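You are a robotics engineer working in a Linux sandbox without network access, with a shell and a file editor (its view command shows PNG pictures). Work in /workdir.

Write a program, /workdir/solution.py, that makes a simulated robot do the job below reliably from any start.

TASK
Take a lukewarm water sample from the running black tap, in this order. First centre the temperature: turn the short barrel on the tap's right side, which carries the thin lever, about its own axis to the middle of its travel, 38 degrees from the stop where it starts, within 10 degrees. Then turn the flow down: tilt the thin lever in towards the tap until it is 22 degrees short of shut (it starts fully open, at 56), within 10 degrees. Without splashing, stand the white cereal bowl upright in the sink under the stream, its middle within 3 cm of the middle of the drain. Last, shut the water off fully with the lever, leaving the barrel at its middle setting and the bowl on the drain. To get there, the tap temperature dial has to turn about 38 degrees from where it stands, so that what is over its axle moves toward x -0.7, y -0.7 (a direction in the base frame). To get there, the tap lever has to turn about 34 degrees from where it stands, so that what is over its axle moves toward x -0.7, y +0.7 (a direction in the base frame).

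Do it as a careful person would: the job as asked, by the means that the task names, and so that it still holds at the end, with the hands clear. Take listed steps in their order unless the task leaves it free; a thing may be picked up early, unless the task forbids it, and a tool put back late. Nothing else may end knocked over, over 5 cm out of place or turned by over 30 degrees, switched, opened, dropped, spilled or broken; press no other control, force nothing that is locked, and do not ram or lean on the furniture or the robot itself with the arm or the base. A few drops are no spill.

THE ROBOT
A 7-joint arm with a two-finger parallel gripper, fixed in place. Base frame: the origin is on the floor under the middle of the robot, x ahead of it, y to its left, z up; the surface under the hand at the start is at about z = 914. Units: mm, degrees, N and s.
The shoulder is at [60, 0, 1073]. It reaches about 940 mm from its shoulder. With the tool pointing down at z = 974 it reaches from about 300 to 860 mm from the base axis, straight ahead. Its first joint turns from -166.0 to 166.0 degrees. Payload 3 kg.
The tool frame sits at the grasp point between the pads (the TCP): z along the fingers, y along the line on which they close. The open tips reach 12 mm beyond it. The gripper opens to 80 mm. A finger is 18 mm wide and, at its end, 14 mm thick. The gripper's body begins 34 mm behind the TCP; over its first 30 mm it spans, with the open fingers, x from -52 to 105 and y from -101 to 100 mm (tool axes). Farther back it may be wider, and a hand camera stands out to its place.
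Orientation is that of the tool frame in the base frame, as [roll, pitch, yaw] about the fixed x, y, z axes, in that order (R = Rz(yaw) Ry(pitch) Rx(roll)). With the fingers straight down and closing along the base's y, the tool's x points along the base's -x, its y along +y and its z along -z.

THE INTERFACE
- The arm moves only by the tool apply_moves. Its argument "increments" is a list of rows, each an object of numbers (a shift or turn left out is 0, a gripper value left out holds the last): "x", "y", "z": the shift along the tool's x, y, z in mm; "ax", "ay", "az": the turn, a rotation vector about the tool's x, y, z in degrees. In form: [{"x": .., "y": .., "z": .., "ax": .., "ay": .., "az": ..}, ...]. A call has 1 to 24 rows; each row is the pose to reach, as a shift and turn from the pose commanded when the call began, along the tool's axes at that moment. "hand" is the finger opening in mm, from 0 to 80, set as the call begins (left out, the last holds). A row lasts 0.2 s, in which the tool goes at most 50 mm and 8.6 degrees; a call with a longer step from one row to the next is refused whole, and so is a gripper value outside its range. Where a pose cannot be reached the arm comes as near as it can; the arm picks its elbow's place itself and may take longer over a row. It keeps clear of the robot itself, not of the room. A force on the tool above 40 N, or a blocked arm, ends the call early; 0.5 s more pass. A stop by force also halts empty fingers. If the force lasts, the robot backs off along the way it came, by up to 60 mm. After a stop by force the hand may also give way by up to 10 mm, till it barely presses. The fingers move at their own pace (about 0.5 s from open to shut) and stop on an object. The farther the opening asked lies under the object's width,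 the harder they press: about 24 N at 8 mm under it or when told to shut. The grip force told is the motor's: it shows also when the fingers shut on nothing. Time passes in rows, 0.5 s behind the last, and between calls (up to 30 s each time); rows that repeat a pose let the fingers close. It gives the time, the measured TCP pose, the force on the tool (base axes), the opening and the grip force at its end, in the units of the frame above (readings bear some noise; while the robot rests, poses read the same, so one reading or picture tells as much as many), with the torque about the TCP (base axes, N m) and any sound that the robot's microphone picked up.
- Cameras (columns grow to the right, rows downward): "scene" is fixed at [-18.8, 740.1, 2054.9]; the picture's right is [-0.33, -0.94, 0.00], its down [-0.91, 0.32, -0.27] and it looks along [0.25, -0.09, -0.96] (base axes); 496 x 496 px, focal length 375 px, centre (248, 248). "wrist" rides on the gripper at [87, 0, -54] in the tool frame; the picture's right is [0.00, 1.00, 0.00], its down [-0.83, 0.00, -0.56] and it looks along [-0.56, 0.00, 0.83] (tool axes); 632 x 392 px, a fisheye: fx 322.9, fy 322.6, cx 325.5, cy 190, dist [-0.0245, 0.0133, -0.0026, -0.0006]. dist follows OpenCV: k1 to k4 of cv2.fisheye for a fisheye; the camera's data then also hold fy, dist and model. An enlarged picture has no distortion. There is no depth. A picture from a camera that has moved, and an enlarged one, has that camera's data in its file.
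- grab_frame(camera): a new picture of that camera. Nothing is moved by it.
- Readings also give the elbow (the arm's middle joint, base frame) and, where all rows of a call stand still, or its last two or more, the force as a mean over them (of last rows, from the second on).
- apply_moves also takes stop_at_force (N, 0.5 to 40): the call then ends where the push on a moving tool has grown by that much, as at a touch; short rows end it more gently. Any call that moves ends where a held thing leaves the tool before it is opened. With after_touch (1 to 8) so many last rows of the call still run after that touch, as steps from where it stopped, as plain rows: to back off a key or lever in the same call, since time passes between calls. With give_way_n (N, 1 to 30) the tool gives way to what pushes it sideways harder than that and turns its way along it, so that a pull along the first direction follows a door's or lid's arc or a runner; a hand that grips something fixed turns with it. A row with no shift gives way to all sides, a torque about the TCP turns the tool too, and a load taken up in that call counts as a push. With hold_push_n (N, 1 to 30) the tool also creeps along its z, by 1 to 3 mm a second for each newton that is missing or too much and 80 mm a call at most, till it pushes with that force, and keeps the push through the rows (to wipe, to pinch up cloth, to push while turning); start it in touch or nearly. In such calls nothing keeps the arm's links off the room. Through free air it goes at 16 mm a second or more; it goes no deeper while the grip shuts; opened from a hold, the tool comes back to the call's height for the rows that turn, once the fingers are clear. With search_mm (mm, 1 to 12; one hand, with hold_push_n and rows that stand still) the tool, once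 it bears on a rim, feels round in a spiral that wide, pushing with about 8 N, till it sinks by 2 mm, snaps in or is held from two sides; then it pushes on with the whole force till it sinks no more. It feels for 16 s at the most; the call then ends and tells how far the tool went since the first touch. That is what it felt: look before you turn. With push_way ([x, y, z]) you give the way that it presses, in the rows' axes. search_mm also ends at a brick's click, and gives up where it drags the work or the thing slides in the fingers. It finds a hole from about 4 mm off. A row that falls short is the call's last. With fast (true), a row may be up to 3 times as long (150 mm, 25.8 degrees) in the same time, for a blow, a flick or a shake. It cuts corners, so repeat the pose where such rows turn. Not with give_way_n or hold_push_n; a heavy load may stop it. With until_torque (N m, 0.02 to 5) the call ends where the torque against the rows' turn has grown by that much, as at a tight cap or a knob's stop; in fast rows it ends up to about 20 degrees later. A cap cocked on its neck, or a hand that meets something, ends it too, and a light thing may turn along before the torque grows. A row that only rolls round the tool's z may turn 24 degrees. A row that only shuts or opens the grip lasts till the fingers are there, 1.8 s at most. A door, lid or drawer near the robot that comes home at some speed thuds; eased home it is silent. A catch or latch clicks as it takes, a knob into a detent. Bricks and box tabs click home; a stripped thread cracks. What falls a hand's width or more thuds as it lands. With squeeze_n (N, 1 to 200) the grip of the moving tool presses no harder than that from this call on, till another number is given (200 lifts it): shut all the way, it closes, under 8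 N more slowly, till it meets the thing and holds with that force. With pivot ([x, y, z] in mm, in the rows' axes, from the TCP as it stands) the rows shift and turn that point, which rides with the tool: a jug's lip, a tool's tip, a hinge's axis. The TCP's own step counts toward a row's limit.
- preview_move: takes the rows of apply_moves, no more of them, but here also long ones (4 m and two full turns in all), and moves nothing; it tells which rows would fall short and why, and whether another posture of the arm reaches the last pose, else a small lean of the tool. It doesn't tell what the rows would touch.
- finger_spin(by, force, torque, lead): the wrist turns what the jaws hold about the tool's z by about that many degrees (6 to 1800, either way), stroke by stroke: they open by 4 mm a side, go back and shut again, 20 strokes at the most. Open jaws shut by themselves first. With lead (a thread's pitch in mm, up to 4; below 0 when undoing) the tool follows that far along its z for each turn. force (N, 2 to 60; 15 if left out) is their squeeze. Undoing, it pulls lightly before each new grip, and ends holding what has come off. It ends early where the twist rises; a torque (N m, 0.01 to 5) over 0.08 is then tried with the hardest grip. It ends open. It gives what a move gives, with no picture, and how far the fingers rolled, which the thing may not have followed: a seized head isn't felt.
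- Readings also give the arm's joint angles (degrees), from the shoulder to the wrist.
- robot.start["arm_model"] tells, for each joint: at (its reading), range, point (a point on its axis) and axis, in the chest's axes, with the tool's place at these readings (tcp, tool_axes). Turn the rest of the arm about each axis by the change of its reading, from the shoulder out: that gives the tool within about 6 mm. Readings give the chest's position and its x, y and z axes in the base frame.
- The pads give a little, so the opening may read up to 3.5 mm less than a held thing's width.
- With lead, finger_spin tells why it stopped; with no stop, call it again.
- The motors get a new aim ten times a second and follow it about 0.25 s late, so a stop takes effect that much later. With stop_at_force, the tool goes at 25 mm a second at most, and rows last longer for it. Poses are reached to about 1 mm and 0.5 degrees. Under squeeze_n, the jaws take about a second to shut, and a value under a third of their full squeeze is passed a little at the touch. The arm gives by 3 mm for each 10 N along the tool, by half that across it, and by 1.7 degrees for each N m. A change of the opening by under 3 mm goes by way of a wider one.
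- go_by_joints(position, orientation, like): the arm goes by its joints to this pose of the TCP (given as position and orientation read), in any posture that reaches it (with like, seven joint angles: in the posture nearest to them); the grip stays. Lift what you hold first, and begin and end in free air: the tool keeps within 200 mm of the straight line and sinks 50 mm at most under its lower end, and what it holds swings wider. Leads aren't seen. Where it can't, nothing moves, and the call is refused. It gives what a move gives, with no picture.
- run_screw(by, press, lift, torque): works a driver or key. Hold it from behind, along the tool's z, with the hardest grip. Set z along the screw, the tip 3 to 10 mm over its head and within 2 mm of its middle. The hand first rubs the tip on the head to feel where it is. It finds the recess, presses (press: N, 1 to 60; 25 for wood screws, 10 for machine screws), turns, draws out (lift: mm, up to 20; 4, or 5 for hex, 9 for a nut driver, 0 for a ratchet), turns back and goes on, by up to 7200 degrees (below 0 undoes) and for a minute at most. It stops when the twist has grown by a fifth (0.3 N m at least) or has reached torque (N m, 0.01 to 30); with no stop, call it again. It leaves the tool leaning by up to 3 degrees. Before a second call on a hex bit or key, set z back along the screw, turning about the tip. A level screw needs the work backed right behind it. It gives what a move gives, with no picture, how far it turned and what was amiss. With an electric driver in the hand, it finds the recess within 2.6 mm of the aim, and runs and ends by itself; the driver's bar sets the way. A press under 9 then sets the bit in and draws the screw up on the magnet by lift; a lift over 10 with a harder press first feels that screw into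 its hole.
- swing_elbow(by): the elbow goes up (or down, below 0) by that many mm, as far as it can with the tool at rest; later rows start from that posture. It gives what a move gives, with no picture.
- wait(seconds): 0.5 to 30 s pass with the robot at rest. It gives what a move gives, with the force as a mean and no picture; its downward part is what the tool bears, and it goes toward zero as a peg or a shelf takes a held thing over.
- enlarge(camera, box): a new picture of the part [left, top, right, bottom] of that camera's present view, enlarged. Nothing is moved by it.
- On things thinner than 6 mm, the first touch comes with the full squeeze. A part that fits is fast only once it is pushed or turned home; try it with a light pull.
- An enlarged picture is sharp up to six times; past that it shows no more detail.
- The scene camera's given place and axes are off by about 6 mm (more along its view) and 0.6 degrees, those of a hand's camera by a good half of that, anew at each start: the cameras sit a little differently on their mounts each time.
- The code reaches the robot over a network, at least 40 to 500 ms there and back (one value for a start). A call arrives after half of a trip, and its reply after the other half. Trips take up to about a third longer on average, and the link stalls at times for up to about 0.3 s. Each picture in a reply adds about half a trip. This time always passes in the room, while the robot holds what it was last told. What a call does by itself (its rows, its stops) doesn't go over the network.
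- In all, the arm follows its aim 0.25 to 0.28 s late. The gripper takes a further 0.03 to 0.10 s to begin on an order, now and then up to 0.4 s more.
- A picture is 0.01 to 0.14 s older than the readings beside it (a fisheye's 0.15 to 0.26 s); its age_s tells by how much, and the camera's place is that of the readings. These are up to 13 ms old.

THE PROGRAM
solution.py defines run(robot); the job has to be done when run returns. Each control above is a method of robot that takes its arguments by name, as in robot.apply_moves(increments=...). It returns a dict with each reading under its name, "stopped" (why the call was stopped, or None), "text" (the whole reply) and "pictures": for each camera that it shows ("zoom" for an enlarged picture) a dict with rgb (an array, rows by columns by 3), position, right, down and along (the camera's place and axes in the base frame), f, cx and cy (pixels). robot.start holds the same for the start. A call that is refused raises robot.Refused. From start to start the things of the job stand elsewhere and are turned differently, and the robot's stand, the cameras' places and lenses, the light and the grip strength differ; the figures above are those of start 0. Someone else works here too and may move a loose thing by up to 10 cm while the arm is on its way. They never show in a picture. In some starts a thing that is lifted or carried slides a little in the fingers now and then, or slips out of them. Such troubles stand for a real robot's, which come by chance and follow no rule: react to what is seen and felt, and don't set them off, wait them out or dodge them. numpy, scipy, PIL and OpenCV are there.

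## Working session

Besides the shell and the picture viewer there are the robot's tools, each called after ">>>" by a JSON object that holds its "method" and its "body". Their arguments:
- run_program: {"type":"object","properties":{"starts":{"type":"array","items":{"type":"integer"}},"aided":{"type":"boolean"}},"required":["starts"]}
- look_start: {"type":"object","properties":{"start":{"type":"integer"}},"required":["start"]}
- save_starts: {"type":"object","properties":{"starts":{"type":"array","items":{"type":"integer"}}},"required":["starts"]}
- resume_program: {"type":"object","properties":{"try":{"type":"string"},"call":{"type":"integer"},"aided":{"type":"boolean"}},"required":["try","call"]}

Start 0 reads:
time: 0.0
position: [507.7, 189.4, 1217.6]
orientation: [-180.0, 0.0, -180.0]
contact_force: [-0.1, -0.1, -0.4]
wrist_torque: [0.02, 0.01, 0.03]
opening: 80.1
grasp_force: 0.1
joint angles: [22.4, -13.6, 0.5, 112.0, 0.1, 81.5, 22.8]
elbow: [68.4, 2.7, 1400.4]
chest position: [-0.0, -0.2, 1073.1]
chest axes: [[1.0, 0.0, 0.0], [0.0, 1.0, 0.0], [0.0, 0.0, 1.0]]
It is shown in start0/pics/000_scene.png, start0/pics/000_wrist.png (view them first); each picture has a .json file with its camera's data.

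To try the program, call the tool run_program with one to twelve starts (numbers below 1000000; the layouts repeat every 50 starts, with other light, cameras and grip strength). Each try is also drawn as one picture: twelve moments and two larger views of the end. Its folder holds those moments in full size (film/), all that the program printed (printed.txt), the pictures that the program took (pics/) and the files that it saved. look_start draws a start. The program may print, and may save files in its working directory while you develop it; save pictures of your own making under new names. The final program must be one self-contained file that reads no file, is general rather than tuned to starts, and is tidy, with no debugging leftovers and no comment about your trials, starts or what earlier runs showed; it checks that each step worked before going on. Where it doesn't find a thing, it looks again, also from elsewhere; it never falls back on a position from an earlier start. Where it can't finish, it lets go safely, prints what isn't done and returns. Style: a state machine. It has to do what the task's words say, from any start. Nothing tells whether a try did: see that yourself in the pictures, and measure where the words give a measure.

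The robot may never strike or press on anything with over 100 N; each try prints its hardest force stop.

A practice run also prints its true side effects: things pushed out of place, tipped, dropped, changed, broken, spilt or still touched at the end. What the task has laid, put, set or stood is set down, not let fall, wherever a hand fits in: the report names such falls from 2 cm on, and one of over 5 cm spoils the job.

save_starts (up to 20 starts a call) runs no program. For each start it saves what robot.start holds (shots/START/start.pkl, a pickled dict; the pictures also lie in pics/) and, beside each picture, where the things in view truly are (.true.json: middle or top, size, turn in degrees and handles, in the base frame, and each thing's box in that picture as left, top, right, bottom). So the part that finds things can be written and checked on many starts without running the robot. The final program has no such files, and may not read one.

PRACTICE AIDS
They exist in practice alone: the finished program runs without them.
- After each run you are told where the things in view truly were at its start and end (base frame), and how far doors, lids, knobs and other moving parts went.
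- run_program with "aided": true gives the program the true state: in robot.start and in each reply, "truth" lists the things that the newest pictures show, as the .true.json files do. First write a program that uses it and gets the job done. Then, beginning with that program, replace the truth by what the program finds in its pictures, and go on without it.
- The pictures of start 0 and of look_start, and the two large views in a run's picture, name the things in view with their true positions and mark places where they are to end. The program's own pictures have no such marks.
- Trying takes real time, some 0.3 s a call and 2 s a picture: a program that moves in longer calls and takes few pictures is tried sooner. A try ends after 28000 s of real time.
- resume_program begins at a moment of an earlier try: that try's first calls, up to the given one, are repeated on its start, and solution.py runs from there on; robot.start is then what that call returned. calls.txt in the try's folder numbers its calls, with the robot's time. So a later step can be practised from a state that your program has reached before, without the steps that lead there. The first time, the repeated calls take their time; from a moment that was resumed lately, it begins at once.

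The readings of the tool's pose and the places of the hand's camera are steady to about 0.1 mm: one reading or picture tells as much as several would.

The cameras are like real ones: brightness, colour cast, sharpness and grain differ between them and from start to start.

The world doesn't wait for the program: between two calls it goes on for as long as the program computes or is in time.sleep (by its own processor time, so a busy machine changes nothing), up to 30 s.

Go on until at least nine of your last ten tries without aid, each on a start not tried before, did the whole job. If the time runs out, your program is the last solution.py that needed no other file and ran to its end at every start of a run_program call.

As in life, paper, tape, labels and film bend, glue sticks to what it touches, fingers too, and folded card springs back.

```bash
cd /workdir; ls -laR . | head -50; cat start0/pics/*.json; nproc; python3 -V; pip list 2>/dev/null
```

```text
.:
total 16
drwxr-xr-x  4 agent agent 4096 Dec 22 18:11 .
drwxr-xr-x 22 root  root  4096 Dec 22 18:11 ..
drwxr-xr-x  2 agent agent 4096 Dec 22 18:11 pics
drwxr-xr-x  3 agent agent 4096 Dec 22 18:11 start0

./pics:
total 8
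drwxr-xr-x 2 agent agent 4096 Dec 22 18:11 .
drwxr-xr-x 4 agent agent 4096 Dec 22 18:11 ..

./start0:
total 12
drwxr-xr-x 3 agent agent 4096 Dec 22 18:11 .
drwxr-xr-x 4 agent agent 4096 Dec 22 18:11 ..
drwxr-xr-x 2 agent agent 4096 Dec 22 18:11 pics

./start0/pics:
total 860
drwxr-xr-x 2 agent agent   4096 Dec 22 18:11 .
drwxr-xr-x 3 agent agent   4096 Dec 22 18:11 ..
-rw-r--r-- 1 agent agent    197 Jan  1  1970 000_scene.json
-rw-r--r-- 1 agent agent 453980 Jan  1  1970 000_scene.png
-rw-r--r-- 1 agent agent    271 Jan  1  1970 000_wrist.json
-rw-r--r-- 1 agent agent 408557 Jan  1  1970 000_wrist.png
{"position": [-18.8, 740.1, 2054.9], "right": [-0.3273, -0.9449, 0.0], "down": [-0.9108, 0.3155, -0.2661], "along": [0.2514, -0.0871, -0.9639], "f": 375.1, "cx": 248.0, "cy": 248.0, "age_s": 0.045}{"position": [420.3, 190.5, 1272.2], "right": [-0.0006, 1.0, 0.0001], "down": [0.8272, 0.0004, 0.5618], "along": [0.5618, 0.0004, -0.8272], "f": 322.9, "cx": 325.5, "cy": 190.0, "fy": 322.6, "dist": [-0.0245, 0.0133, -0.0026, -0.0006], "model": "fisheye", "age_s": 0.234}2
Python 3.13.15
```

View /workdir/start0/pics/000_scene.png

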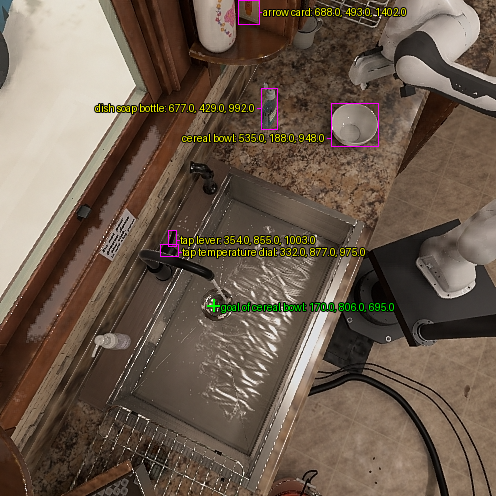

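View /workdir/start0/pics/000_wrist.png

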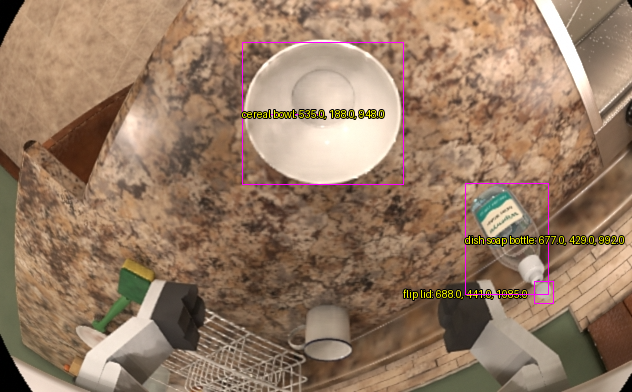

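>>> {"method": "save_starts", "body": {"starts": [0,1,2,3,4,5,6,7,8,9,10,11,12,13,14,15,16,17,18,19]}}

```text
shots/0: start.pkl, pics/000_scene.true.json, pics/000_wrist.true.json
shots/1: start.pkl, pics/000_scene.true.json, pics/000_wrist.true.json
shots/2: start.pkl, pics/000_scene.true.json, pics/000_wrist.true.json
shots/3: start.pkl, pics/000_scene.true.json, pics/000_wrist.true.json
shots/4: start.pkl, pics/000_scene.true.json, pics/000_wrist.true.json
shots/5: start.pkl, pics/000_scene.true.json, pics/000_wrist.true.json
shots/6: start.pkl, pics/000_scene.true.json, pics/000_wrist.true.json
shots/7: start.pkl, pics/000_scene.true.json, pics/000_wrist.true.json
shots/8: start.pkl, pics/000_scene.true.json, pics/000_wrist.true.json
shots/9: start.pkl, pics/000_scene.true.json, pics/000_wrist.true.json
shots/10: start.pkl, pics/000_scene.true.json, pics/000_wrist.true.json
shots/11: start.pkl, pics/000_scene.true.json, pics/000_wrist.true.json
shots/12: start.pkl, pics/000_scene.true.json, pics/000_wrist.true.json
shots/13: start.pkl, pics/000_scene.true.json, pics/000_wrist.true.json
shots/14: start.pkl, pics/000_scene.true.json, pics/000_wrist.true.json
shots/15: start.pkl, pics/000_scene.true.json, pics/000_wrist.true.json
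shots/16: start.pkl, pics/000_scene.true.json, pics/000_wrist.true.json
shots/17: start.pkl, pics/000_scene.true.json, pics/000_wrist.true.json
shots/18: start.pkl, pics/000_scene.true.json, pics/000_wrist.true.json
shots/19: start.pkl, pics/000_scene.true.json, pics/000_wrist.true.json
```

```bash
cd /workdir; ls -R shots | head -40; python3 -c "
import numpy, scipy, cv2, PIL; print(numpy.__version__, scipy.__version__, cv2.__version__, PIL.__version__)
import pickle
d=pickle.load(open('shots/0/start.pkl','rb'))
for k,v in d.items():
    if k!='pictures': print(k, repr(v))
for c,p in d['pictures'].items(): print(c,{k:(v if k!='rgb' else v.shape) for k,v in p.items()})
"; cat shots/0/pics/*.true.json; python3 -c "import matplotlib"; free -g
```

```text
shots:
0
1
10
11
12
13
14
15
16
17
18
19
2
3
4
5
6
7
8
9

shots/0:
pics
start.pkl

shots/0/pics:
000_scene.json
000_scene.png
000_scene.true.json
000_wrist.json
000_wrist.png
000_wrist.true.json

shots/1:
pics
start.pkl

shots/1/pics:
000_scene.json
2.3.5 1.16.1 4.12.0 12.3.0
stopped None
text 'time: 0.0\nposition: [507.7, 189.4, 1217.6]\norientation: [-180.0, 0.0, -180.0]\ncontact_force: [-0.1, -0.1, -0.4]\nwrist_torque: [0.02, 0.01, 0.03]\nopening: 80.1\ngrasp_force: 0.1\njoint angles: [22.4, -13.6, 0.5, 112.0, 0.1, 81.5, 22.8]\nelbow: [68.4, 2.7, 1400.4]\nchest position: [-0.0, -0.2, 1073.1]\nchest axes: [[1.0, 0.0, 0.0], [0.0, 1.0, 0.0], [0.0, 0.0, 1.0]]'
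time 0.0
position [507.7, 189.4, 1217.6]
orientation [-180.0, 0.0, -180.0]
contact_force [-0.1, -0.1, -0.4]
wrist_torque [0.02, 0.01, 0.03]
opening 80.1
grasp_force 0.1
joint angles [22.4, -13.6, 0.5, 112.0, 0.1, 81.5, 22.8]
elbow [68.4, 2.7, 1400.4]
chest position [-0.0, -0.2, 1073.1]
chest axes [[1.0, 0.0, 0.0], [0.0, 1.0, 0.0], [0.0, 0.0, 1.0]]
arm_model {'at': [22.39, -13.56, 0.49, 112.05, 0.11, 81.51, 22.85], 'range': [[-164.0, 164.0], [-99.0, 99.0], [-164.0, 164.0], [6.0, 174.0], [-164.0, 164.0], [-33.0, 179.0], [-209.0, 119.0]], 'point': [[60.0, 0.0, 0.0], [60.0, 0.0, 0.0], [-8.5, -28.2, 307.2], [65.4, 3.0, 326.5], [426.5, 155.3, 351.5], [426.5, 155.3, 351.5], [507.6, 189.5, 244.5]], 'axis': [[0.0, 0.0, 1.0], [-0.3809, 0.9246, 0.0], [-0.2168, -0.0893, 0.9721], [-0.3886, 0.9214, -0.002], [0.9114, 0.3841, -0.1476], [-0.3883, 0.9215, -0.0001], [0.0002, 0.0, -1.0]], 'slides': [False, False, False, False, False, False, False], 'tcp': [507.6, 189.5, 144.5], 'tool_axes': [[-1.0, 0.0, -0.0002], [0.0, 1.0, 0.0], [0.0002, 0.0, -1.0]]}
scene {'position': array([ -18.8,  740.1, 2054.9]), 'right': array([-0.3273, -0.9449,  0.    ]), 'down': array([-0.9108,  0.3155, -0.2661]), 'along': array([ 0.2514, -0.0871, -0.9639]), 'f': 375.1, 'cx': 248.0, 'cy': 248.0, 'age_s': 0.045, 'rgb': (496, 496, 3)}
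wrist {'position': array([ 420.3,  190.5, 1272.2]), 'right': array([-6.e-04,  1.e+00,  1.e-04]), 'down': array([8.272e-01, 4.000e-04, 5.618e-01]), 'along': array([ 5.618e-01,  4.000e-04, -8.272e-01]), 'f': 322.9, 'cx': 325.5, 'cy': 190.0, 'fy': 322.6, 'dist': array([-0.0245,  0.0133, -0.0026, -0.0006]), 'model': 'fisheye', 'age_s': 0.234, 'rgb': (392, 632, 3)}
{"time_s": 0.0, "things": [{"name": "tap temperature dial", "centre": [332.0, 877.0, 975.0], "handles": [[335.0, 874.0, 975.0]], "moves": "turns", "axis": [0.71, -0.71, 0.0], "pivot": [332.0, 877.0, 975.0], "now": 0.0, "shut_open": [0.0, 75.0], "box": [160, 244, 178, 256]}, {"name": "tap lever", "centre": [354.0, 855.0, 1003.0], "handles": [[361.0, 848.0, 1010.0]], "moves": "turns", "axis": [0.71, 0.71, 0.0], "pivot": [334.0, 875.0, 984.0], "now": 56.0, "shut_open": [0.0, 56.0], "box": [168, 230, 176, 246]}, {"name": "cereal bowl", "centre": [535.0, 188.0, 948.0], "size": [150.0, 148.0, 68.0], "yaw": -51.0, "tilt": 0, "foot_top_z": [914.0, 982.0], "box": [331, 103, 378, 146]}, {"name": "sink", "top": [99.0, 735.0, 695.0], "size": [740.0, 380.0], "yaw": -45.0}, {"name": "flip lid", "centre": [688.0, 441.0, 1085.0], "handles": [[691.0, 444.0, 1095.0]], "moves": "turns", "axis": [-0.71, 0.71, 0.0], "pivot": [683.0, 436.0, 1077.0], "now": 112.0, "shut_open": [0.0, 125.0]}, {"name": "dish soap bottle", "centre": [677.0, 429.0, 992.0], "size": [68.0, 40.0, 156.0], "yaw": -45.0, "tilt": 0, "foot_top_z": [914.0, 1070.0], "box": [261, 88, 277, 129]}, {"name": "arrow card", "centre": [688.0, 493.0, 1402.0], "size": [50.0, 125.0, 0.0], "yaw": -135.0, "tilt": 90, "foot_top_z": [1339.0, 1465.0], "box": [238, 0, 259, 24]}]}{"time_s": 0.0, "things": [{"name": "tap temperature dial", "centre": [332.0, 877.0, 975.0], "handles": [[335.0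, 874.0, 975.0]], "moves": "turns", "axis": [0.71, -0.71, 0.0], "pivot": [332.0, 877.0, 975.0], "now": 0.0, "shut_open": [0.0, 75.0]}, {"name": "tap lever", "centre": [354.0, 855.0, 1003.0], "handles": [[361.0, 848.0, 1010.0]], "moves": "turns", "axis": [0.71, 0.71, 0.0], "pivot": [334.0, 875.0, 984.0], "now": 56.0, "shut_open": [0.0, 56.0]}, {"name": "cereal bowl", "centre": [535.0, 188.0, 948.0], "size": [150.0, 148.0, 68.0], "yaw": -51.0, "tilt": 0, "foot_top_z": [914.0, 982.0], "box": [242, 42, 403, 184]}, {"name": "sink", "top": [99.0, 735.0, 695.0], "size": [740.0, 380.0], "yaw": -45.0}, {"name": "flip lid", "centre": [688.0, 441.0, 1085.0], "handles": [[691.0, 444.0, 1095.0]], "moves": "turns", "axis": [-0.71, 0.71, 0.0], "pivot": [683.0, 436.0, 1077.0], "now": 112.0, "shut_open": [0.0, 125.0], "box": [534, 281, 553, 303]}, {"name": "dish soap bottle", "centre": [677.0, 429.0, 992.0], "size": [68.0, 40.0, 156.0], "yaw": -45.0, "tilt": 0, "foot_top_z": [914.0, 1070.0], "box": [465, 183, 548, 294]}, {"name": "arrow card", "centre": [688.0, 493.0, 1402.0], "size": [50.0, 125.0, 0.0], "yaw": -135.0, "tilt": 90, "foot_top_z": [1339.0, 1465.0]}]}               total        used        free      shared  buff/cache   available
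Mem:               3           0           3           0           0           3
Swap:              0           0           0Traceback (most recent call last):
  File "<string>", line 1, in <module>
    import matplotlib
ModuleNotFoundError: No module named 'matplotlib'
```

```bash
cd /workdir; mkdir -p dev; cat > dev/summ.py <<'E'
import pickle,json,sys,glob,numpy as np
from PIL import Image, ImageDraw
ids=sorted(int(p.split('/')[-1]) for p in glob.glob('shots/*'))
for i in ids:
    d=pickle.load(open(f'shots/{i}/start.pkl','rb'))
    t={}
    for c in ('scene','wrist'):
        for th in json.load(open(f'shots/{i}/pics/000_{c}.true.json'))['things']: t[th['name']]=th
    print(i,'tcp',d['position'],d['orientation'],'chest',d['chest position'],'scene',d['pictures']['scene']['position'],d['pictures']['scene']['f'],d['pictures']['scene']['rgb'].shape,d['pictures']['wrist']['rgb'].shape)
    for n,th in t.items():
        print('    ',n,{k:v for k,v in th.items() if k not in('name','box','moves')})
E
python3 dev/summ.py
python3 - <<'E'
import pickle,numpy as np
from PIL import Image, ImageDraw
for c,(w,h),n in (('scene',(496,496),4),('wrist',(632,392),3)):
  for part,ids in enumerate((range(0,12),range(12,20))):
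    im=Image.new('RGB',(w*n,h*((len(ids)+n-1)//n)))
    for k,i in enumerate(ids):
        d=pickle.load(open(f'shots/{i}/start.pkl','rb'))
        a=Image.fromarray(d['pictures'][c]['rgb']).resize((w,h)); ImageDraw.Draw(a).text((5,5),str(i),fill='yellow')
        im.paste(a,((k%n)*w,(k//n)*h))
    im.save(f'dev/m_{c}{part}.jpg',quality=90)
E
```

```text
0 tcp [507.7, 189.4, 1217.6] [-180.0, 0.0, -180.0] chest [-0.0, -0.2, 1073.1] scene [ -18.8  740.1 2054.9] 375.1 (496, 496, 3) (392, 632, 3)
     tap temperature dial {'centre': [332.0, 877.0, 975.0], 'handles': [[335.0, 874.0, 975.0]], 'axis': [0.71, -0.71, 0.0], 'pivot': [332.0, 877.0, 975.0], 'now': 0.0, 'shut_open': [0.0, 75.0]}
     tap lever {'centre': [354.0, 855.0, 1003.0], 'handles': [[361.0, 848.0, 1010.0]], 'axis': [0.71, 0.71, 0.0], 'pivot': [334.0, 875.0, 984.0], 'now': 56.0, 'shut_open': [0.0, 56.0]}
     cereal bowl {'centre': [535.0, 188.0, 948.0], 'size': [150.0, 148.0, 68.0], 'yaw': -51.0, 'tilt': 0, 'foot_top_z': [914.0, 982.0]}
     sink {'top': [99.0, 735.0, 695.0], 'size': [740.0, 380.0], 'yaw': -45.0}
     flip lid {'centre': [688.0, 441.0, 1085.0], 'handles': [[691.0, 444.0, 1095.0]], 'axis': [-0.71, 0.71, 0.0], 'pivot': [683.0, 436.0, 1077.0], 'now': 112.0, 'shut_open': [0.0, 125.0]}
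     dish soap bottle {'centre': [677.0, 429.0, 992.0], 'size': [68.0, 40.0, 156.0], 'yaw': -45.0, 'tilt': 0, 'foot_top_z': [914.0, 1070.0]}
     arrow card {'centre': [688.0, 493.0, 1402.0], 'size': [50.0, 125.0, 0.0], 'yaw': -135.0, 'tilt': 90, 'foot_top_z': [1339.0, 1465.0]}
1 tcp [284.4, -321.8, 1236.1] [180.0, 0.0, 180.0] chest [-0.0, 0.3, 1072.9] scene [ 735.7   86.7 2072.2] 379.7 (496, 496, 3) (392, 632, 3)
     tap temperature dial {'centre': [877.0, -261.0, 975.0], 'handles': [[874.0, -264.0, 975.0]], 'axis': [-0.71, -0.71, 0.0], 'pivot': [877.0, -261.0, 975.0], 'now': 0.0, 'shut_open': [0.0, 75.0]}
     tap lever {'centre': [856.0, -283.0, 1003.0], 'handles': [[848.0, -290.0, 1010.0]], 'axis': [0.71, -0.71, 0.0], 'pivot': [875.0, -263.0, 984.0], 'now': 56.0, 'shut_open': [0.0, 56.0]}
     cereal bowl {'centre': [149.0, -327.0, 948.0], 'size': [150.0, 148.0, 68.0], 'yaw': -50.0, 'tilt': 0, 'foot_top_z': [914.0, 982.0]}
     sink {'top': [735.0, -28.0, 695.0], 'size': [740.0, 380.0], 'yaw': -135.0}
     flip lid {'centre': [437.0, -482.0, 1085.0], 'handles': [[440.0, -485.0, 1095.0]], 'axis': [0.71, 0.71, 0.0], 'pivot': [432.0, -477.0, 1077.0], 'now': 112.0, 'shut_open': [0.0, 125.0]}
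     dish soap bottle {'centre': [425.0, -470.0, 992.0], 'size': [68.0, 40.0, 156.0], 'yaw': -135.0, 'tilt': 0, 'foot_top_z': [914.0, 1070.0]}
     arrow card {'centre': [493.0, -617.0, 1402.0], 'size': [50.0, 125.0, 0.0], 'yaw': 135.0, 'tilt': 90, 'foot_top_z': [1339.0, 1465.0]}
     vase {'centre': [577.0, -595.0, 1442.0], 'size': [87.0, 83.0, 218.0], 'yaw': -139.0, 'tilt': 0, 'foot_top_z': [1333.0, 1551.0]}
2 tcp [307.0, 240.7, 1201.1] [180.0, 0.0, 180.0] chest [0.1, -0.0, 1073.3] scene [ 595.1  359.3 2032.8] 373.2 (496, 496, 3) (392, 632, 3)
     tap temperature dial {'centre': [705.0, 585.0, 975.0], 'handles': [[705.0, 581.0, 975.0]], 'axis': [0.0, -1.0, 0.0], 'pivot': [705.0, 585.0, 975.0], 'now': 0.0, 'shut_open': [0.0, 75.0]}
     tap lever {'centre': [705.0, 555.0, 1003.0], 'handles': [[705.0, 544.0, 1010.0]], 'axis': [1.0, 0.0, 0.0], 'pivot': [705.0, 583.0, 984.0], 'now': 56.0, 'shut_open': [0.0, 56.0]}
     cereal bowl {'centre': [415.0, 115.0, 948.0], 'size': [150.0, 148.0, 68.0], 'yaw': -95.0, 'tilt': 0, 'foot_top_z': [914.0, 982.0]}
     sink {'top': [440.0, 650.0, 695.0], 'size': [740.0, 380.0], 'yaw': -90.0}
     flip lid {'centre': [648.0, 28.0, 1085.0], 'handles': [[653.0, 28.0, 1095.0]], 'axis': [0.0, 1.0, 0.0], 'pivot': [642.0, 28.0, 1077.0], 'now': 112.0, 'shut_open': [0.0, 125.0]}
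     sprayer trigger {'centre': [681.0, 331.0, 1032.0], 'handles': [[679.0, 331.0, 1039.0]], 'axis': [1.0, 0.0, 0.0], 'now': -0.0, 'shut_open': [0.0, 5.0]}
     dish soap bottle {'centre': [632.0, 28.0, 992.0], 'size': [68.0, 40.0, 156.0], 'yaw': -90.0, 'tilt': 0, 'foot_top_z': [914.0, 1070.0]}
3 tcp [504.4, 225.0, 1153.3] [-180.0, 0.0, 180.0] chest [-0.1, -0.0, 1073.1] scene [ 571.9  166.8 2063.5] 416.0 (496, 496, 3) (392, 632, 3)
     tap temperature dial {'centre': [805.0, 435.0, 975.0], 'handles': [[805.0, 431.0, 975.0]], 'axis': [0.0, -1.0, 0.0], 'pivot': [805.0, 435.0, 975.0], 'now': 0.0, 'shut_open': [0.0, 75.0]}
     tap lever {'centre': [805.0, 405.0, 1003.0], 'handles': [[805.0, 394.0, 1010.0]], 'axis': [1.0, 0.0, 0.0], 'pivot': [805.0, 433.0, 984.0], 'now': 56.0, 'shut_open': [0.0, 56.0]}
     cereal bowl {'centre': [538.0, -136.0, 948.0], 'size': [150.0, 148.0, 68.0], 'yaw': -7.0, 'tilt': 0, 'foot_top_z': [914.0, 982.0]}
     sink {'top': [540.0, 500.0, 695.0], 'size': [740.0, 380.0], 'yaw': -90.0}
     sprayer trigger {'centre': [781.0, 181.0, 1032.0], 'handles': [[779.0, 181.0, 1039.0]], 'axis': [1.0, 0.0, 0.0], 'now': -0.0, 'shut_open': [0.0, 5.0]}
     flip lid {'centre': [686.0, -32.0, 1085.0], 'handles': [[691.0, -32.0, 1095.0]], 'axis': [0.0, 1.0, 0.0], 'pivot': [680.0, -32.0, 1077.0], 'now': 112.0, 'shut_open': [0.0, 125.0]}
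     side sprayer {'centre': [817.0, 189.0, 999.0], 'size': [58.0, 68.0, 169.0], 'yaw': -90.0, 'tilt': 0, 'foot_top_z': [914.0, 1083.0]}
     dish soap bottle {'centre': [670.0, -32.0, 992.0], 'size': [68.0, 40.0, 156.0], 'yaw': -90.0, 'tilt': 0, 'foot_top_z': [914.0, 1070.0]}
4 tcp [528.6, -70.4, 1225.8] [180.0, 0.0, 180.0] chest [-0.1, 0.0, 1073.0] scene [ 573.4   -5.7 2058.2] 347.8 (496, 496, 3) (392, 632, 3)
     tap temperature dial {'centre': [948.0, -120.0, 975.0], 'handles': [[945.0, -123.0, 975.0]], 'axis': [-0.71, -0.71, 0.0], 'pivot': [948.0, -120.0, 975.0], 'now': 0.0, 'shut_open': [0.0, 75.0]}
     tap lever {'centre': [926.0, -141.0, 1003.0], 'handles': [[919.0, -149.0, 1010.0]], 'axis': [0.71, -0.71, 0.0], 'pivot': [946.0, -121.0, 984.0], 'now': 56.0, 'shut_open': [0.0, 56.0]}
     cereal bowl {'centre': [342.0, -218.0, 948.0], 'size': [150.0, 148.0, 68.0], 'yaw': 53.0, 'tilt': 0, 'foot_top_z': [914.0, 982.0]}
     sink {'top': [806.0, 113.0, 695.0], 'size': [740.0, 380.0], 'yaw': -135.0}
     flip lid {'centre': [636.0, -352.0, 1085.0], 'handles': [[639.0, -355.0, 1095.0]], 'axis': [0.71, 0.71, 0.0], 'pivot': [631.0, -347.0, 1077.0], 'now': 112.0, 'shut_open': [0.0, 125.0]}
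     sprayer trigger {'centre': [751.0, -283.0, 1032.0], 'handles': [[749.0, -281.0, 1039.0]], 'axis': [0.71, -0.71, 0.0], 'now': -0.0, 'shut_open': [0.0, 5.0]}
     dish soap bottle {'centre': [624.0, -340.0, 992.0], 'size': [68.0, 40.0, 156.0], 'yaw': -135.0, 'tilt': 0, 'foot_top_z': [914.0, 1070.0]}
     side sprayer {'centre': [782.0, -303.0, 999.0], 'size': [58.0, 68.0, 169.0], 'yaw': -135.0, 'tilt': 0, 'foot_top_z': [914.0, 1083.0]}
     arrow card {'centre': [564.0, -476.0, 1402.0], 'size': [50.0, 125.0, 0.0], 'yaw': 135.0, 'tilt': 90, 'foot_top_z': [1339.0, 1465.0]}
     vase {'centre': [648.0, -454.0, 1442.0], 'size': [87.0, 83.0, 218.0], 'yaw': -139.0, 'tilt': 0, 'foot_top_z': [1333.0, 1551.0]}
5 tcp [339.4, 321.6, 1202.6] [180.0, 0.0, -180.0] chest [-0.1, -0.0, 1072.9] scene [ 494.   114.2 2051.9] 383.2 (496, 496, 3) (392, 632, 3)
     tap temperature dial {'centre': [755.0, 585.0, 975.0], 'handles': [[755.0, 581.0, 975.0]], 'axis': [0.0, -1.0, 0.0], 'pivot': [755.0, 585.0, 975.0], 'now': 0.0, 'shut_open': [0.0, 75.0]}
     tap lever {'centre': [755.0, 555.0, 1003.0], 'handles': [[755.0, 544.0, 1010.0]], 'axis': [1.0, 0.0, 0.0], 'pivot': [755.0, 583.0, 984.0], 'now': 56.0, 'shut_open': [0.0, 56.0]}
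     cereal bowl {'centre': [312.0, 32.0, 948.0], 'size': [150.0, 148.0, 68.0], 'yaw': -1.0, 'tilt': 0, 'foot_top_z': [914.0, 982.0]}
     sink {'top': [490.0, 650.0, 695.0], 'size': [740.0, 380.0], 'yaw': -90.0}
     sprayer trigger {'centre': [731.0, 331.0, 1032.0], 'handles': [[729.0, 331.0, 1039.0]], 'axis': [1.0, 0.0, 0.0], 'now': -0.0, 'shut_open': [0.0, 5.0]}
6 tcp [357.0, 346.8, 1170.9] [180.0, 0.0, 180.0] chest [-0.0, -0.1, 1073.1] scene [ 408.   184.  2004.2] 400.3 (496, 496, 3) (392, 632, 3)
     tap temperature dial {'centre': [402.0, 807.0, 975.0], 'handles': [[406.0, 803.0, 975.0]], 'axis': [0.71, -0.71, 0.0], 'pivot': [403.0, 806.0, 975.0], 'now': 0.0, 'shut_open': [0.0, 75.0]}
     tap lever {'centre': [424.0, 785.0, 1003.0], 'handles': [[432.0, 777.0, 1010.0]], 'axis': [0.71, 0.71, 0.0], 'pivot': [404.0, 805.0, 984.0], 'now': 56.0, 'shut_open': [0.0, 56.0]}
     cereal bowl {'centre': [625.0, 207.0, 948.0], 'size': [150.0, 148.0, 68.0], 'yaw': 45.0, 'tilt': 0, 'foot_top_z': [914.0, 982.0]}
     sink {'top': [169.0, 665.0, 695.0], 'size': [740.0, 380.0], 'yaw': -45.0}
     sprayer trigger {'centre': [565.0, 610.0, 1032.0], 'handles': [[564.0, 608.0, 1039.0]], 'axis': [0.71, 0.71, 0.0], 'now': -0.0, 'shut_open': [0.0, 5.0]}
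     side sprayer {'centre': [586.0, 641.0, 999.0], 'size': [58.0, 68.0, 169.0], 'yaw': -45.0, 'tilt': 0, 'foot_top_z': [914.0, 1083.0]}
     flip lid {'centre': [755.0, 374.0, 1085.0], 'handles': [[758.0, 377.0, 1095.0]], 'axis': [-0.71, 0.71, 0.0], 'pivot': [750.0, 369.0, 1077.0], 'now': 112.0, 'shut_open': [0.0, 125.0]}
     dish soap bottle {'centre': [744.0, 362.0, 992.0], 'size': [68.0, 40.0, 156.0], 'yaw': -45.0, 'tilt': 0, 'foot_top_z': [914.0, 1070.0]}
7 tcp [357.1, 152.5, 1210.3] [-180.0, 0.0, 180.0] chest [-0.0, -0.0, 1072.9] scene [ 208.9  350.6 1999.1] 452.2 (496, 496, 3) (392, 632, 3)
     tap temperature dial {'centre': [855.0, 385.0, 975.0], 'handles': [[855.0, 381.0, 975.0]], 'axis': [0.0, -1.0, 0.0], 'pivot': [855.0, 385.0, 975.0], 'now': 0.0, 'shut_open': [0.0, 75.0]}
     tap lever {'centre': [855.0, 355.0, 1003.0], 'handles': [[855.0, 344.0, 1010.0]], 'axis': [1.0, 0.0, 0.0], 'pivot': [855.0, 383.0, 984.0], 'now': 56.0, 'shut_open': [0.0, 56.0]}
     cereal bowl {'centre': [709.0, -183.0, 948.0], 'size': [150.0, 148.0, 68.0], 'yaw': 98.0, 'tilt': 0, 'foot_top_z': [914.0, 982.0]}
     sink {'top': [590.0, 450.0, 695.0], 'size': [740.0, 380.0], 'yaw': -90.0}
8 tcp [374.4, 338.5, 1238.5] [-180.0, 0.0, -180.0] chest [0.0, -0.0, 1073.0] scene [ 530.   528.5 2049. ] 461.2 (496, 496, 3) (392, 632, 3)
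     tap temperature dial {'centre': [755.0, 535.0, 975.0], 'handles': [[755.0, 531.0, 975.0]], 'axis': [0.0, -1.0, 0.0], 'pivot': [755.0, 535.0, 975.0], 'now': 0.0, 'shut_open': [0.0, 75.0]}
     tap lever {'centre': [755.0, 505.0, 1003.0], 'handles': [[755.0, 494.0, 1010.0]], 'axis': [1.0, 0.0, 0.0], 'pivot': [755.0, 533.0, 984.0], 'now': 56.0, 'shut_open': [0.0, 56.0]}
     cereal bowl {'centre': [552.0, 42.0, 948.0], 'size': [150.0, 148.0, 68.0], 'yaw': -96.0, 'tilt': 0, 'foot_top_z': [914.0, 982.0]}
     sink {'top': [490.0, 600.0, 695.0], 'size': [740.0, 380.0], 'yaw': -90.0}
     sprayer trigger {'centre': [731.0, 281.0, 1032.0], 'handles': [[729.0, 281.0, 1039.0]], 'axis': [1.0, 0.0, 0.0], 'now': -0.0, 'shut_open': [0.0, 5.0]}
     side sprayer {'centre': [768.0, 289.0, 999.0], 'size': [58.0, 68.0, 169.0], 'yaw': -90.0, 'tilt': 0, 'foot_top_z': [914.0, 1083.0]}
9 tcp [274.1, 487.9, 1166.4] [-180.0, 0.0, -180.0] chest [-0.1, 0.0, 1073.0] scene [ 753.7  191.8 2057. ] 392.1 (496, 496, 3) (392, 632, 3)
     tap temperature dial {'centre': [805.0, 435.0, 975.0], 'handles': [[805.0, 431.0, 975.0]], 'axis': [0.0, -1.0, 0.0], 'pivot': [805.0, 435.0, 975.0], 'now': 0.0, 'shut_open': [0.0, 75.0]}
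     tap lever {'centre': [805.0, 405.0, 1003.0], 'handles': [[805.0, 394.0, 1010.0]], 'axis': [1.0, 0.0, 0.0], 'pivot': [805.0, 433.0, 984.0], 'now': 56.0, 'shut_open': [0.0, 56.0]}
     cereal bowl {'centre': [352.0, -131.0, 948.0], 'size': [150.0, 148.0, 68.0], 'yaw': -100.0, 'tilt': 0, 'foot_top_z': [914.0, 982.0]}
     sink {'top': [540.0, 500.0, 695.0], 'size': [740.0, 380.0], 'yaw': -90.0}
10 tcp [332.9, 370.2, 1180.3] [180.0, 0.0, 180.0] chest [-0.1, -0.2, 1072.8] scene [ 223.6  295.2 2027.1] 423.3 (496, 496, 3) (392, 632, 3)
     tap temperature dial {'centre': [473.0, 736.0, 975.0], 'handles': [[476.0, 733.0, 975.0]], 'axis': [0.71, -0.71, 0.0], 'pivot': [473.0, 736.0, 975.0], 'now': 0.0, 'shut_open': [0.0, 75.0]}
     tap lever {'centre': [495.0, 714.0, 1003.0], 'handles': [[502.0, 707.0, 1010.0]], 'axis': [0.71, 0.71, 0.0], 'pivot': [475.0, 734.0, 984.0], 'now': 56.0, 'shut_open': [0.0, 56.0]}
     cereal bowl {'centre': [688.0, 213.0, 948.0], 'size': [150.0, 148.0, 68.0], 'yaw': -53.0, 'tilt': 0, 'foot_top_z': [914.0, 982.0]}
     sink {'top': [240.0, 594.0, 695.0], 'size': [740.0, 380.0], 'yaw': -45.0}
     sprayer trigger {'centre': [636.0, 539.0, 1032.0], 'handles': [[634.0, 537.0, 1039.0]], 'axis': [0.71, 0.71, 0.0], 'now': -0.0, 'shut_open': [0.0, 5.0]}
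     side sprayer {'centre': [656.0, 570.0, 999.0], 'size': [58.0, 68.0, 169.0], 'yaw': -45.0, 'tilt': 0, 'foot_top_z': [914.0, 1083.0]}
     flip lid {'centre': [743.0, 387.0, 1085.0], 'handles': [[746.0, 390.0, 1095.0]], 'axis': [-0.71, 0.71, 0.0], 'pivot': [738.0, 382.0, 1077.0], 'now': 112.0, 'shut_open': [0.0, 125.0]}
     dish soap bottle {'centre': [731.0, 375.0, 992.0], 'size': [68.0, 40.0, 156.0], 'yaw': -45.0, 'tilt': 0, 'foot_top_z': [914.0, 1070.0]}
11 tcp [165.1, 451.6, 1182.3] [180.0, 0.0, -180.0] chest [0.1, -0.0, 1073.1] scene [ 505.3  713.5 2012.8] 387.4 (496, 496, 3) (392, 632, 3)
     tap temperature dial {'centre': [755.0, 585.0, 975.0], 'handles': [[755.0, 581.0, 975.0]], 'axis': [0.0, -1.0, 0.0], 'pivot': [755.0, 585.0, 975.0], 'now': 0.0, 'shut_open': [0.0, 75.0]}
     tap lever {'centre': [755.0, 555.0, 1003.0], 'handles': [[755.0, 544.0, 1010.0]], 'axis': [1.0, 0.0, 0.0], 'pivot': [755.0, 583.0, 984.0], 'now': 56.0, 'shut_open': [0.0, 56.0]}
     cereal bowl {'centre': [435.0, 150.0, 948.0], 'size': [150.0, 148.0, 68.0], 'yaw': 80.0, 'tilt': 0, 'foot_top_z': [914.0, 982.0]}
     sink {'top': [490.0, 650.0, 695.0], 'size': [740.0, 380.0], 'yaw': -90.0}
12 tcp [251.9, 481.7, 1187.9] [180.0, 0.0, -180.0] chest [-0.0, -0.1, 1072.9] scene [ 401.5  725.7 2027.9] 391.1 (496, 496, 3) (392, 632, 3)
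     tap temperature dial {'centre': [755.0, 585.0, 975.0], 'handles': [[755.0, 581.0, 975.0]], 'axis': [0.0, -1.0, 0.0], 'pivot': [755.0, 585.0, 975.0], 'now': 0.0, 'shut_open': [0.0, 75.0]}
     tap lever {'centre': [755.0, 555.0, 1003.0], 'handles': [[755.0, 544.0, 1010.0]], 'axis': [1.0, 0.0, 0.0], 'pivot': [755.0, 583.0, 984.0], 'now': 56.0, 'shut_open': [0.0, 56.0]}
     cereal bowl {'centre': [512.0, 97.0, 948.0], 'size': [150.0, 148.0, 68.0], 'yaw': 96.0, 'tilt': 0, 'foot_top_z': [914.0, 982.0]}
     sink {'top': [490.0, 650.0, 695.0], 'size': [740.0, 380.0], 'yaw': -90.0}
13 tcp [393.5, 18.2, 1180.0] [-180.0, 0.0, -180.0] chest [-0.0, -0.1, 1072.8] scene [ 516.5   24.2 2055.3] 385.5 (496, 496, 3) (392, 632, 3)
     tap temperature dial {'centre': [948.0, -120.0, 975.0], 'handles': [[945.0, -123.0, 975.0]], 'axis': [-0.71, -0.71, 0.0], 'pivot': [948.0, -120.0, 975.0], 'now': 0.0, 'shut_open': [0.0, 75.0]}
     tap lever {'centre': [926.0, -141.0, 1003.0], 'handles': [[919.0, -149.0, 1010.0]], 'axis': [0.71, -0.71, 0.0], 'pivot': [946.0, -121.0, 984.0], 'now': 56.0, 'shut_open': [0.0, 56.0]}
     cereal bowl {'centre': [378.0, -267.0, 948.0], 'size': [150.0, 148.0, 68.0], 'yaw': -36.0, 'tilt': 0, 'foot_top_z': [914.0, 982.0]}
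     sink {'top': [806.0, 113.0, 695.0], 'size': [740.0, 380.0], 'yaw': -135.0}
     flip lid {'centre': [522.0, -355.0, 1085.0], 'handles': [[525.0, -358.0, 1095.0]], 'axis': [0.71, 0.71, 0.0], 'pivot': [517.0, -350.0, 1077.0], 'now': 112.0, 'shut_open': [0.0, 125.0]}
     dish soap bottle {'centre': [511.0, -344.0, 992.0], 'size': [68.0, 40.0, 156.0], 'yaw': -135.0, 'tilt': 0, 'foot_top_z': [914.0, 1070.0]}
14 tcp [536.8, 61.9, 1159.4] [180.0, 0.0, -180.0] chest [-0.1, 0.2, 1072.9] scene [ 519.   272.  2040.8] 531.4 (496, 496, 3) (392, 632, 3)
     tap temperature dial {'centre': [912.0, -155.0, 975.0], 'handles': [[909.0, -158.0, 975.0]], 'axis': [-0.71, -0.71, 0.0], 'pivot': [912.0, -156.0, 975.0], 'now': 0.0, 'shut_open': [0.0, 75.0]}
     tap lever {'centre': [891.0, -177.0, 1003.0], 'handles': [[883.0, -185.0, 1010.0]], 'axis': [0.71, -0.71, 0.0], 'pivot': [911.0, -157.0, 984.0], 'now': 56.0, 'shut_open': [0.0, 56.0]}
     cereal bowl {'centre': [250.0, -160.0, 948.0], 'size': [150.0, 148.0, 68.0], 'yaw': -138.0, 'tilt': 0, 'foot_top_z': [914.0, 982.0]}
     sink {'top': [771.0, 78.0, 695.0], 'size': [740.0, 380.0], 'yaw': -135.0}
     sprayer trigger {'centre': [716.0, -318.0, 1032.0], 'handles': [[714.0, -316.0, 1039.0]], 'axis': [0.71, -0.71, 0.0], 'now': -0.0, 'shut_open': [0.0, 5.0]}
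15 tcp [364.9, 124.2, 1226.4] [-180.0, 0.0, -180.0] chest [-0.0, -0.0, 1072.9] scene [ 471.   572.5 2067.8] 575.4 (496, 496, 3) (392, 632, 3)
     tap temperature dial {'centre': [705.0, 585.0, 975.0], 'handles': [[705.0, 581.0, 975.0]], 'axis': [0.0, -1.0, 0.0], 'pivot': [705.0, 585.0, 975.0], 'now': 0.0, 'shut_open': [0.0, 75.0]}
     tap lever {'centre': [705.0, 555.0, 1003.0], 'handles': [[705.0, 544.0, 1010.0]], 'axis': [1.0, 0.0, 0.0], 'pivot': [705.0, 583.0, 984.0], 'now': 56.0, 'shut_open': [0.0, 56.0]}
     cereal bowl {'centre': [363.0, 63.0, 948.0], 'size': [150.0, 148.0, 68.0], 'yaw': 172.0, 'tilt': 0, 'foot_top_z': [914.0, 982.0]}
     sink {'top': [440.0, 650.0, 695.0], 'size': [740.0, 380.0], 'yaw': -90.0}
     flip lid {'centre': [596.0, 118.0, 1085.0], 'handles': [[601.0, 118.0, 1095.0]], 'axis': [0.0, 1.0, 0.0], 'pivot': [590.0, 118.0, 1077.0], 'now': 112.0, 'shut_open': [0.0, 125.0]}
     dish soap bottle {'centre': [580.0, 118.0, 992.0], 'size': [68.0, 40.0, 156.0], 'yaw': -90.0, 'tilt': 0, 'foot_top_z': [914.0, 1070.0]}
     sprayer trigger {'centre': [681.0, 331.0, 1032.0], 'handles': [[679.0, 331.0, 1039.0]], 'axis': [1.0, 0.0, 0.0], 'now': -0.0, 'shut_open': [0.0, 5.0]}
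16 tcp [306.6, 463.6, 1158.0] [180.0, 0.0, -180.0] chest [-0.1, 0.1, 1072.8] scene [ 339.9  628.1 2036.2] 379.0 (496, 496, 3) (392, 632, 3)
     tap temperature dial {'centre': [705.0, 585.0, 975.0], 'handles': [[705.0, 581.0, 975.0]], 'axis': [0.0, -1.0, 0.0], 'pivot': [705.0, 585.0, 975.0], 'now': 0.0, 'shut_open': [0.0, 75.0]}
     tap lever {'centre': [705.0, 555.0, 1003.0], 'handles': [[705.0, 544.0, 1010.0]], 'axis': [1.0, 0.0, 0.0], 'pivot': [705.0, 583.0, 984.0], 'now': 56.0, 'shut_open': [0.0, 56.0]}
     cereal bowl {'centre': [353.0, 134.0, 948.0], 'size': [150.0, 148.0, 68.0], 'yaw': -103.0, 'tilt': 0, 'foot_top_z': [914.0, 982.0]}
     sink {'top': [440.0, 650.0, 695.0], 'size': [740.0, 380.0], 'yaw': -90.0}
     sprayer trigger {'centre': [681.0, 331.0, 1032.0], 'handles': [[679.0, 331.0, 1039.0]], 'axis': [1.0, 0.0, 0.0], 'now': -0.0, 'shut_open': [0.0, 5.0]}
     side sprayer {'centre': [717.0, 339.0, 999.0], 'size': [58.0, 68.0, 169.0], 'yaw': -90.0, 'tilt': 0, 'foot_top_z': [914.0, 1083.0]}
17 tcp [386.6, 168.3, 1202.9] [-180.0, 0.0, 180.0] chest [0.0, 0.1, 1072.9] scene [ 320.1  264.6 2002.2] 377.2 (496, 496, 3) (392, 632, 3)
     tap temperature dial {'centre': [332.0, 877.0, 975.0], 'handles': [[335.0, 874.0, 975.0]], 'axis': [0.71, -0.71, 0.0], 'pivot': [332.0, 877.0, 975.0], 'now': 0.0, 'shut_open': [0.0, 75.0]}
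     tap lever {'centre': [354.0, 855.0, 1003.0], 'handles': [[361.0, 848.0, 1010.0]], 'axis': [0.71, 0.71, 0.0], 'pivot': [334.0, 875.0, 984.0], 'now': 56.0, 'shut_open': [0.0, 56.0]}
     cereal bowl {'centre': [493.0, 248.0, 948.0], 'size': [150.0, 148.0, 68.0], 'yaw': -35.0, 'tilt': 0, 'foot_top_z': [914.0, 982.0]}
     sink {'top': [99.0, 735.0, 695.0], 'size': [740.0, 380.0], 'yaw': -45.0}
     flip lid {'centre': [574.0, 458.0, 1085.0], 'handles': [[577.0, 461.0, 1095.0]], 'axis': [-0.71, 0.71, 0.0], 'pivot': [569.0, 453.0, 1077.0], 'now': 112.0, 'shut_open': [0.0, 125.0]}
     dish soap bottle {'centre': [562.0, 446.0, 992.0], 'size': [68.0, 40.0, 156.0], 'yaw': -45.0, 'tilt': 0, 'foot_top_z': [914.0, 1070.0]}
18 tcp [453.7, 2.1, 1234.8] [-180.0, 0.0, -180.0] chest [-0.1, -0.0, 1073.0] scene [ 140.1  328.6 2048.4] 447.8 (496, 496, 3) (392, 632, 3)
     tap temperature dial {'centre': [705.0, 585.0, 975.0], 'handles': [[705.0, 581.0, 975.0]], 'axis': [0.0, -1.0, 0.0], 'pivot': [705.0, 585.0, 975.0], 'now': 0.0, 'shut_open': [0.0, 75.0]}
     tap lever {'centre': [705.0, 555.0, 1003.0], 'handles': [[705.0, 544.0, 1010.0]], 'axis': [1.0, 0.0, 0.0], 'pivot': [705.0, 583.0, 984.0], 'now': 56.0, 'shut_open': [0.0, 56.0]}
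     cereal bowl {'centre': [502.0, 24.0, 948.0], 'size': [150.0, 148.0, 68.0], 'yaw': 83.0, 'tilt': 0, 'foot_top_z': [914.0, 982.0]}
     sink {'top': [440.0, 650.0, 695.0], 'size': [740.0, 380.0], 'yaw': -90.0}
     flip lid {'centre': [648.0, 13.0, 1085.0], 'handles': [[653.0, 13.0, 1095.0]], 'axis': [0.0, 1.0, 0.0], 'pivot': [642.0, 13.0, 1077.0], 'now': 112.0, 'shut_open': [0.0, 125.0]}
     arrow card {'centre': [685.0, 62.0, 1402.0], 'size': [50.0, 125.0, 0.0], 'yaw': 180.0, 'tilt': 90, 'foot_top_z': [1339.0, 1465.0]}
     dish soap bottle {'centre': [632.0, 13.0, 992.0], 'size': [68.0, 40.0, 156.0], 'yaw': -90.0, 'tilt': 0, 'foot_top_z': [914.0, 1070.0]}
     vase {'centre': [729.0, 137.0, 1442.0], 'size': [87.0, 83.0, 218.0], 'yaw': -94.0, 'tilt': 0, 'foot_top_z': [1333.0, 1551.0]}
     sprayer trigger {'centre': [681.0, 331.0, 1032.0], 'handles': [[679.0, 331.0, 1039.0]], 'axis': [1.0, 0.0, 0.0], 'now': -0.0, 'shut_open': [0.0, 5.0]}
19 tcp [142.8, 437.0, 1174.4] [-180.0, 0.0, 180.0] chest [-0.0, 0.0, 1073.2] scene [ 437.9  281.2 2002.1] 351.4 (496, 496, 3) (392, 632, 3)
     tap temperature dial {'centre': [755.0, 485.0, 975.0], 'handles': [[755.0, 481.0, 975.0]], 'axis': [0.0, -1.0, 0.0], 'pivot': [755.0, 485.0, 975.0], 'now': 0.0, 'shut_open': [0.0, 75.0]}
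     tap lever {'centre': [755.0, 455.0, 1003.0], 'handles': [[755.0, 444.0, 1010.0]], 'axis': [1.0, 0.0, 0.0], 'pivot': [755.0, 483.0, 984.0], 'now': 56.0, 'shut_open': [0.0, 56.0]}
     cereal bowl {'centre': [454.0, 72.0, 948.0], 'size': [150.0, 148.0, 68.0], 'yaw': 9.0, 'tilt': 0, 'foot_top_z': [914.0, 982.0]}
     sink {'top': [490.0, 550.0, 695.0], 'size': [740.0, 380.0], 'yaw': -90.0}
```

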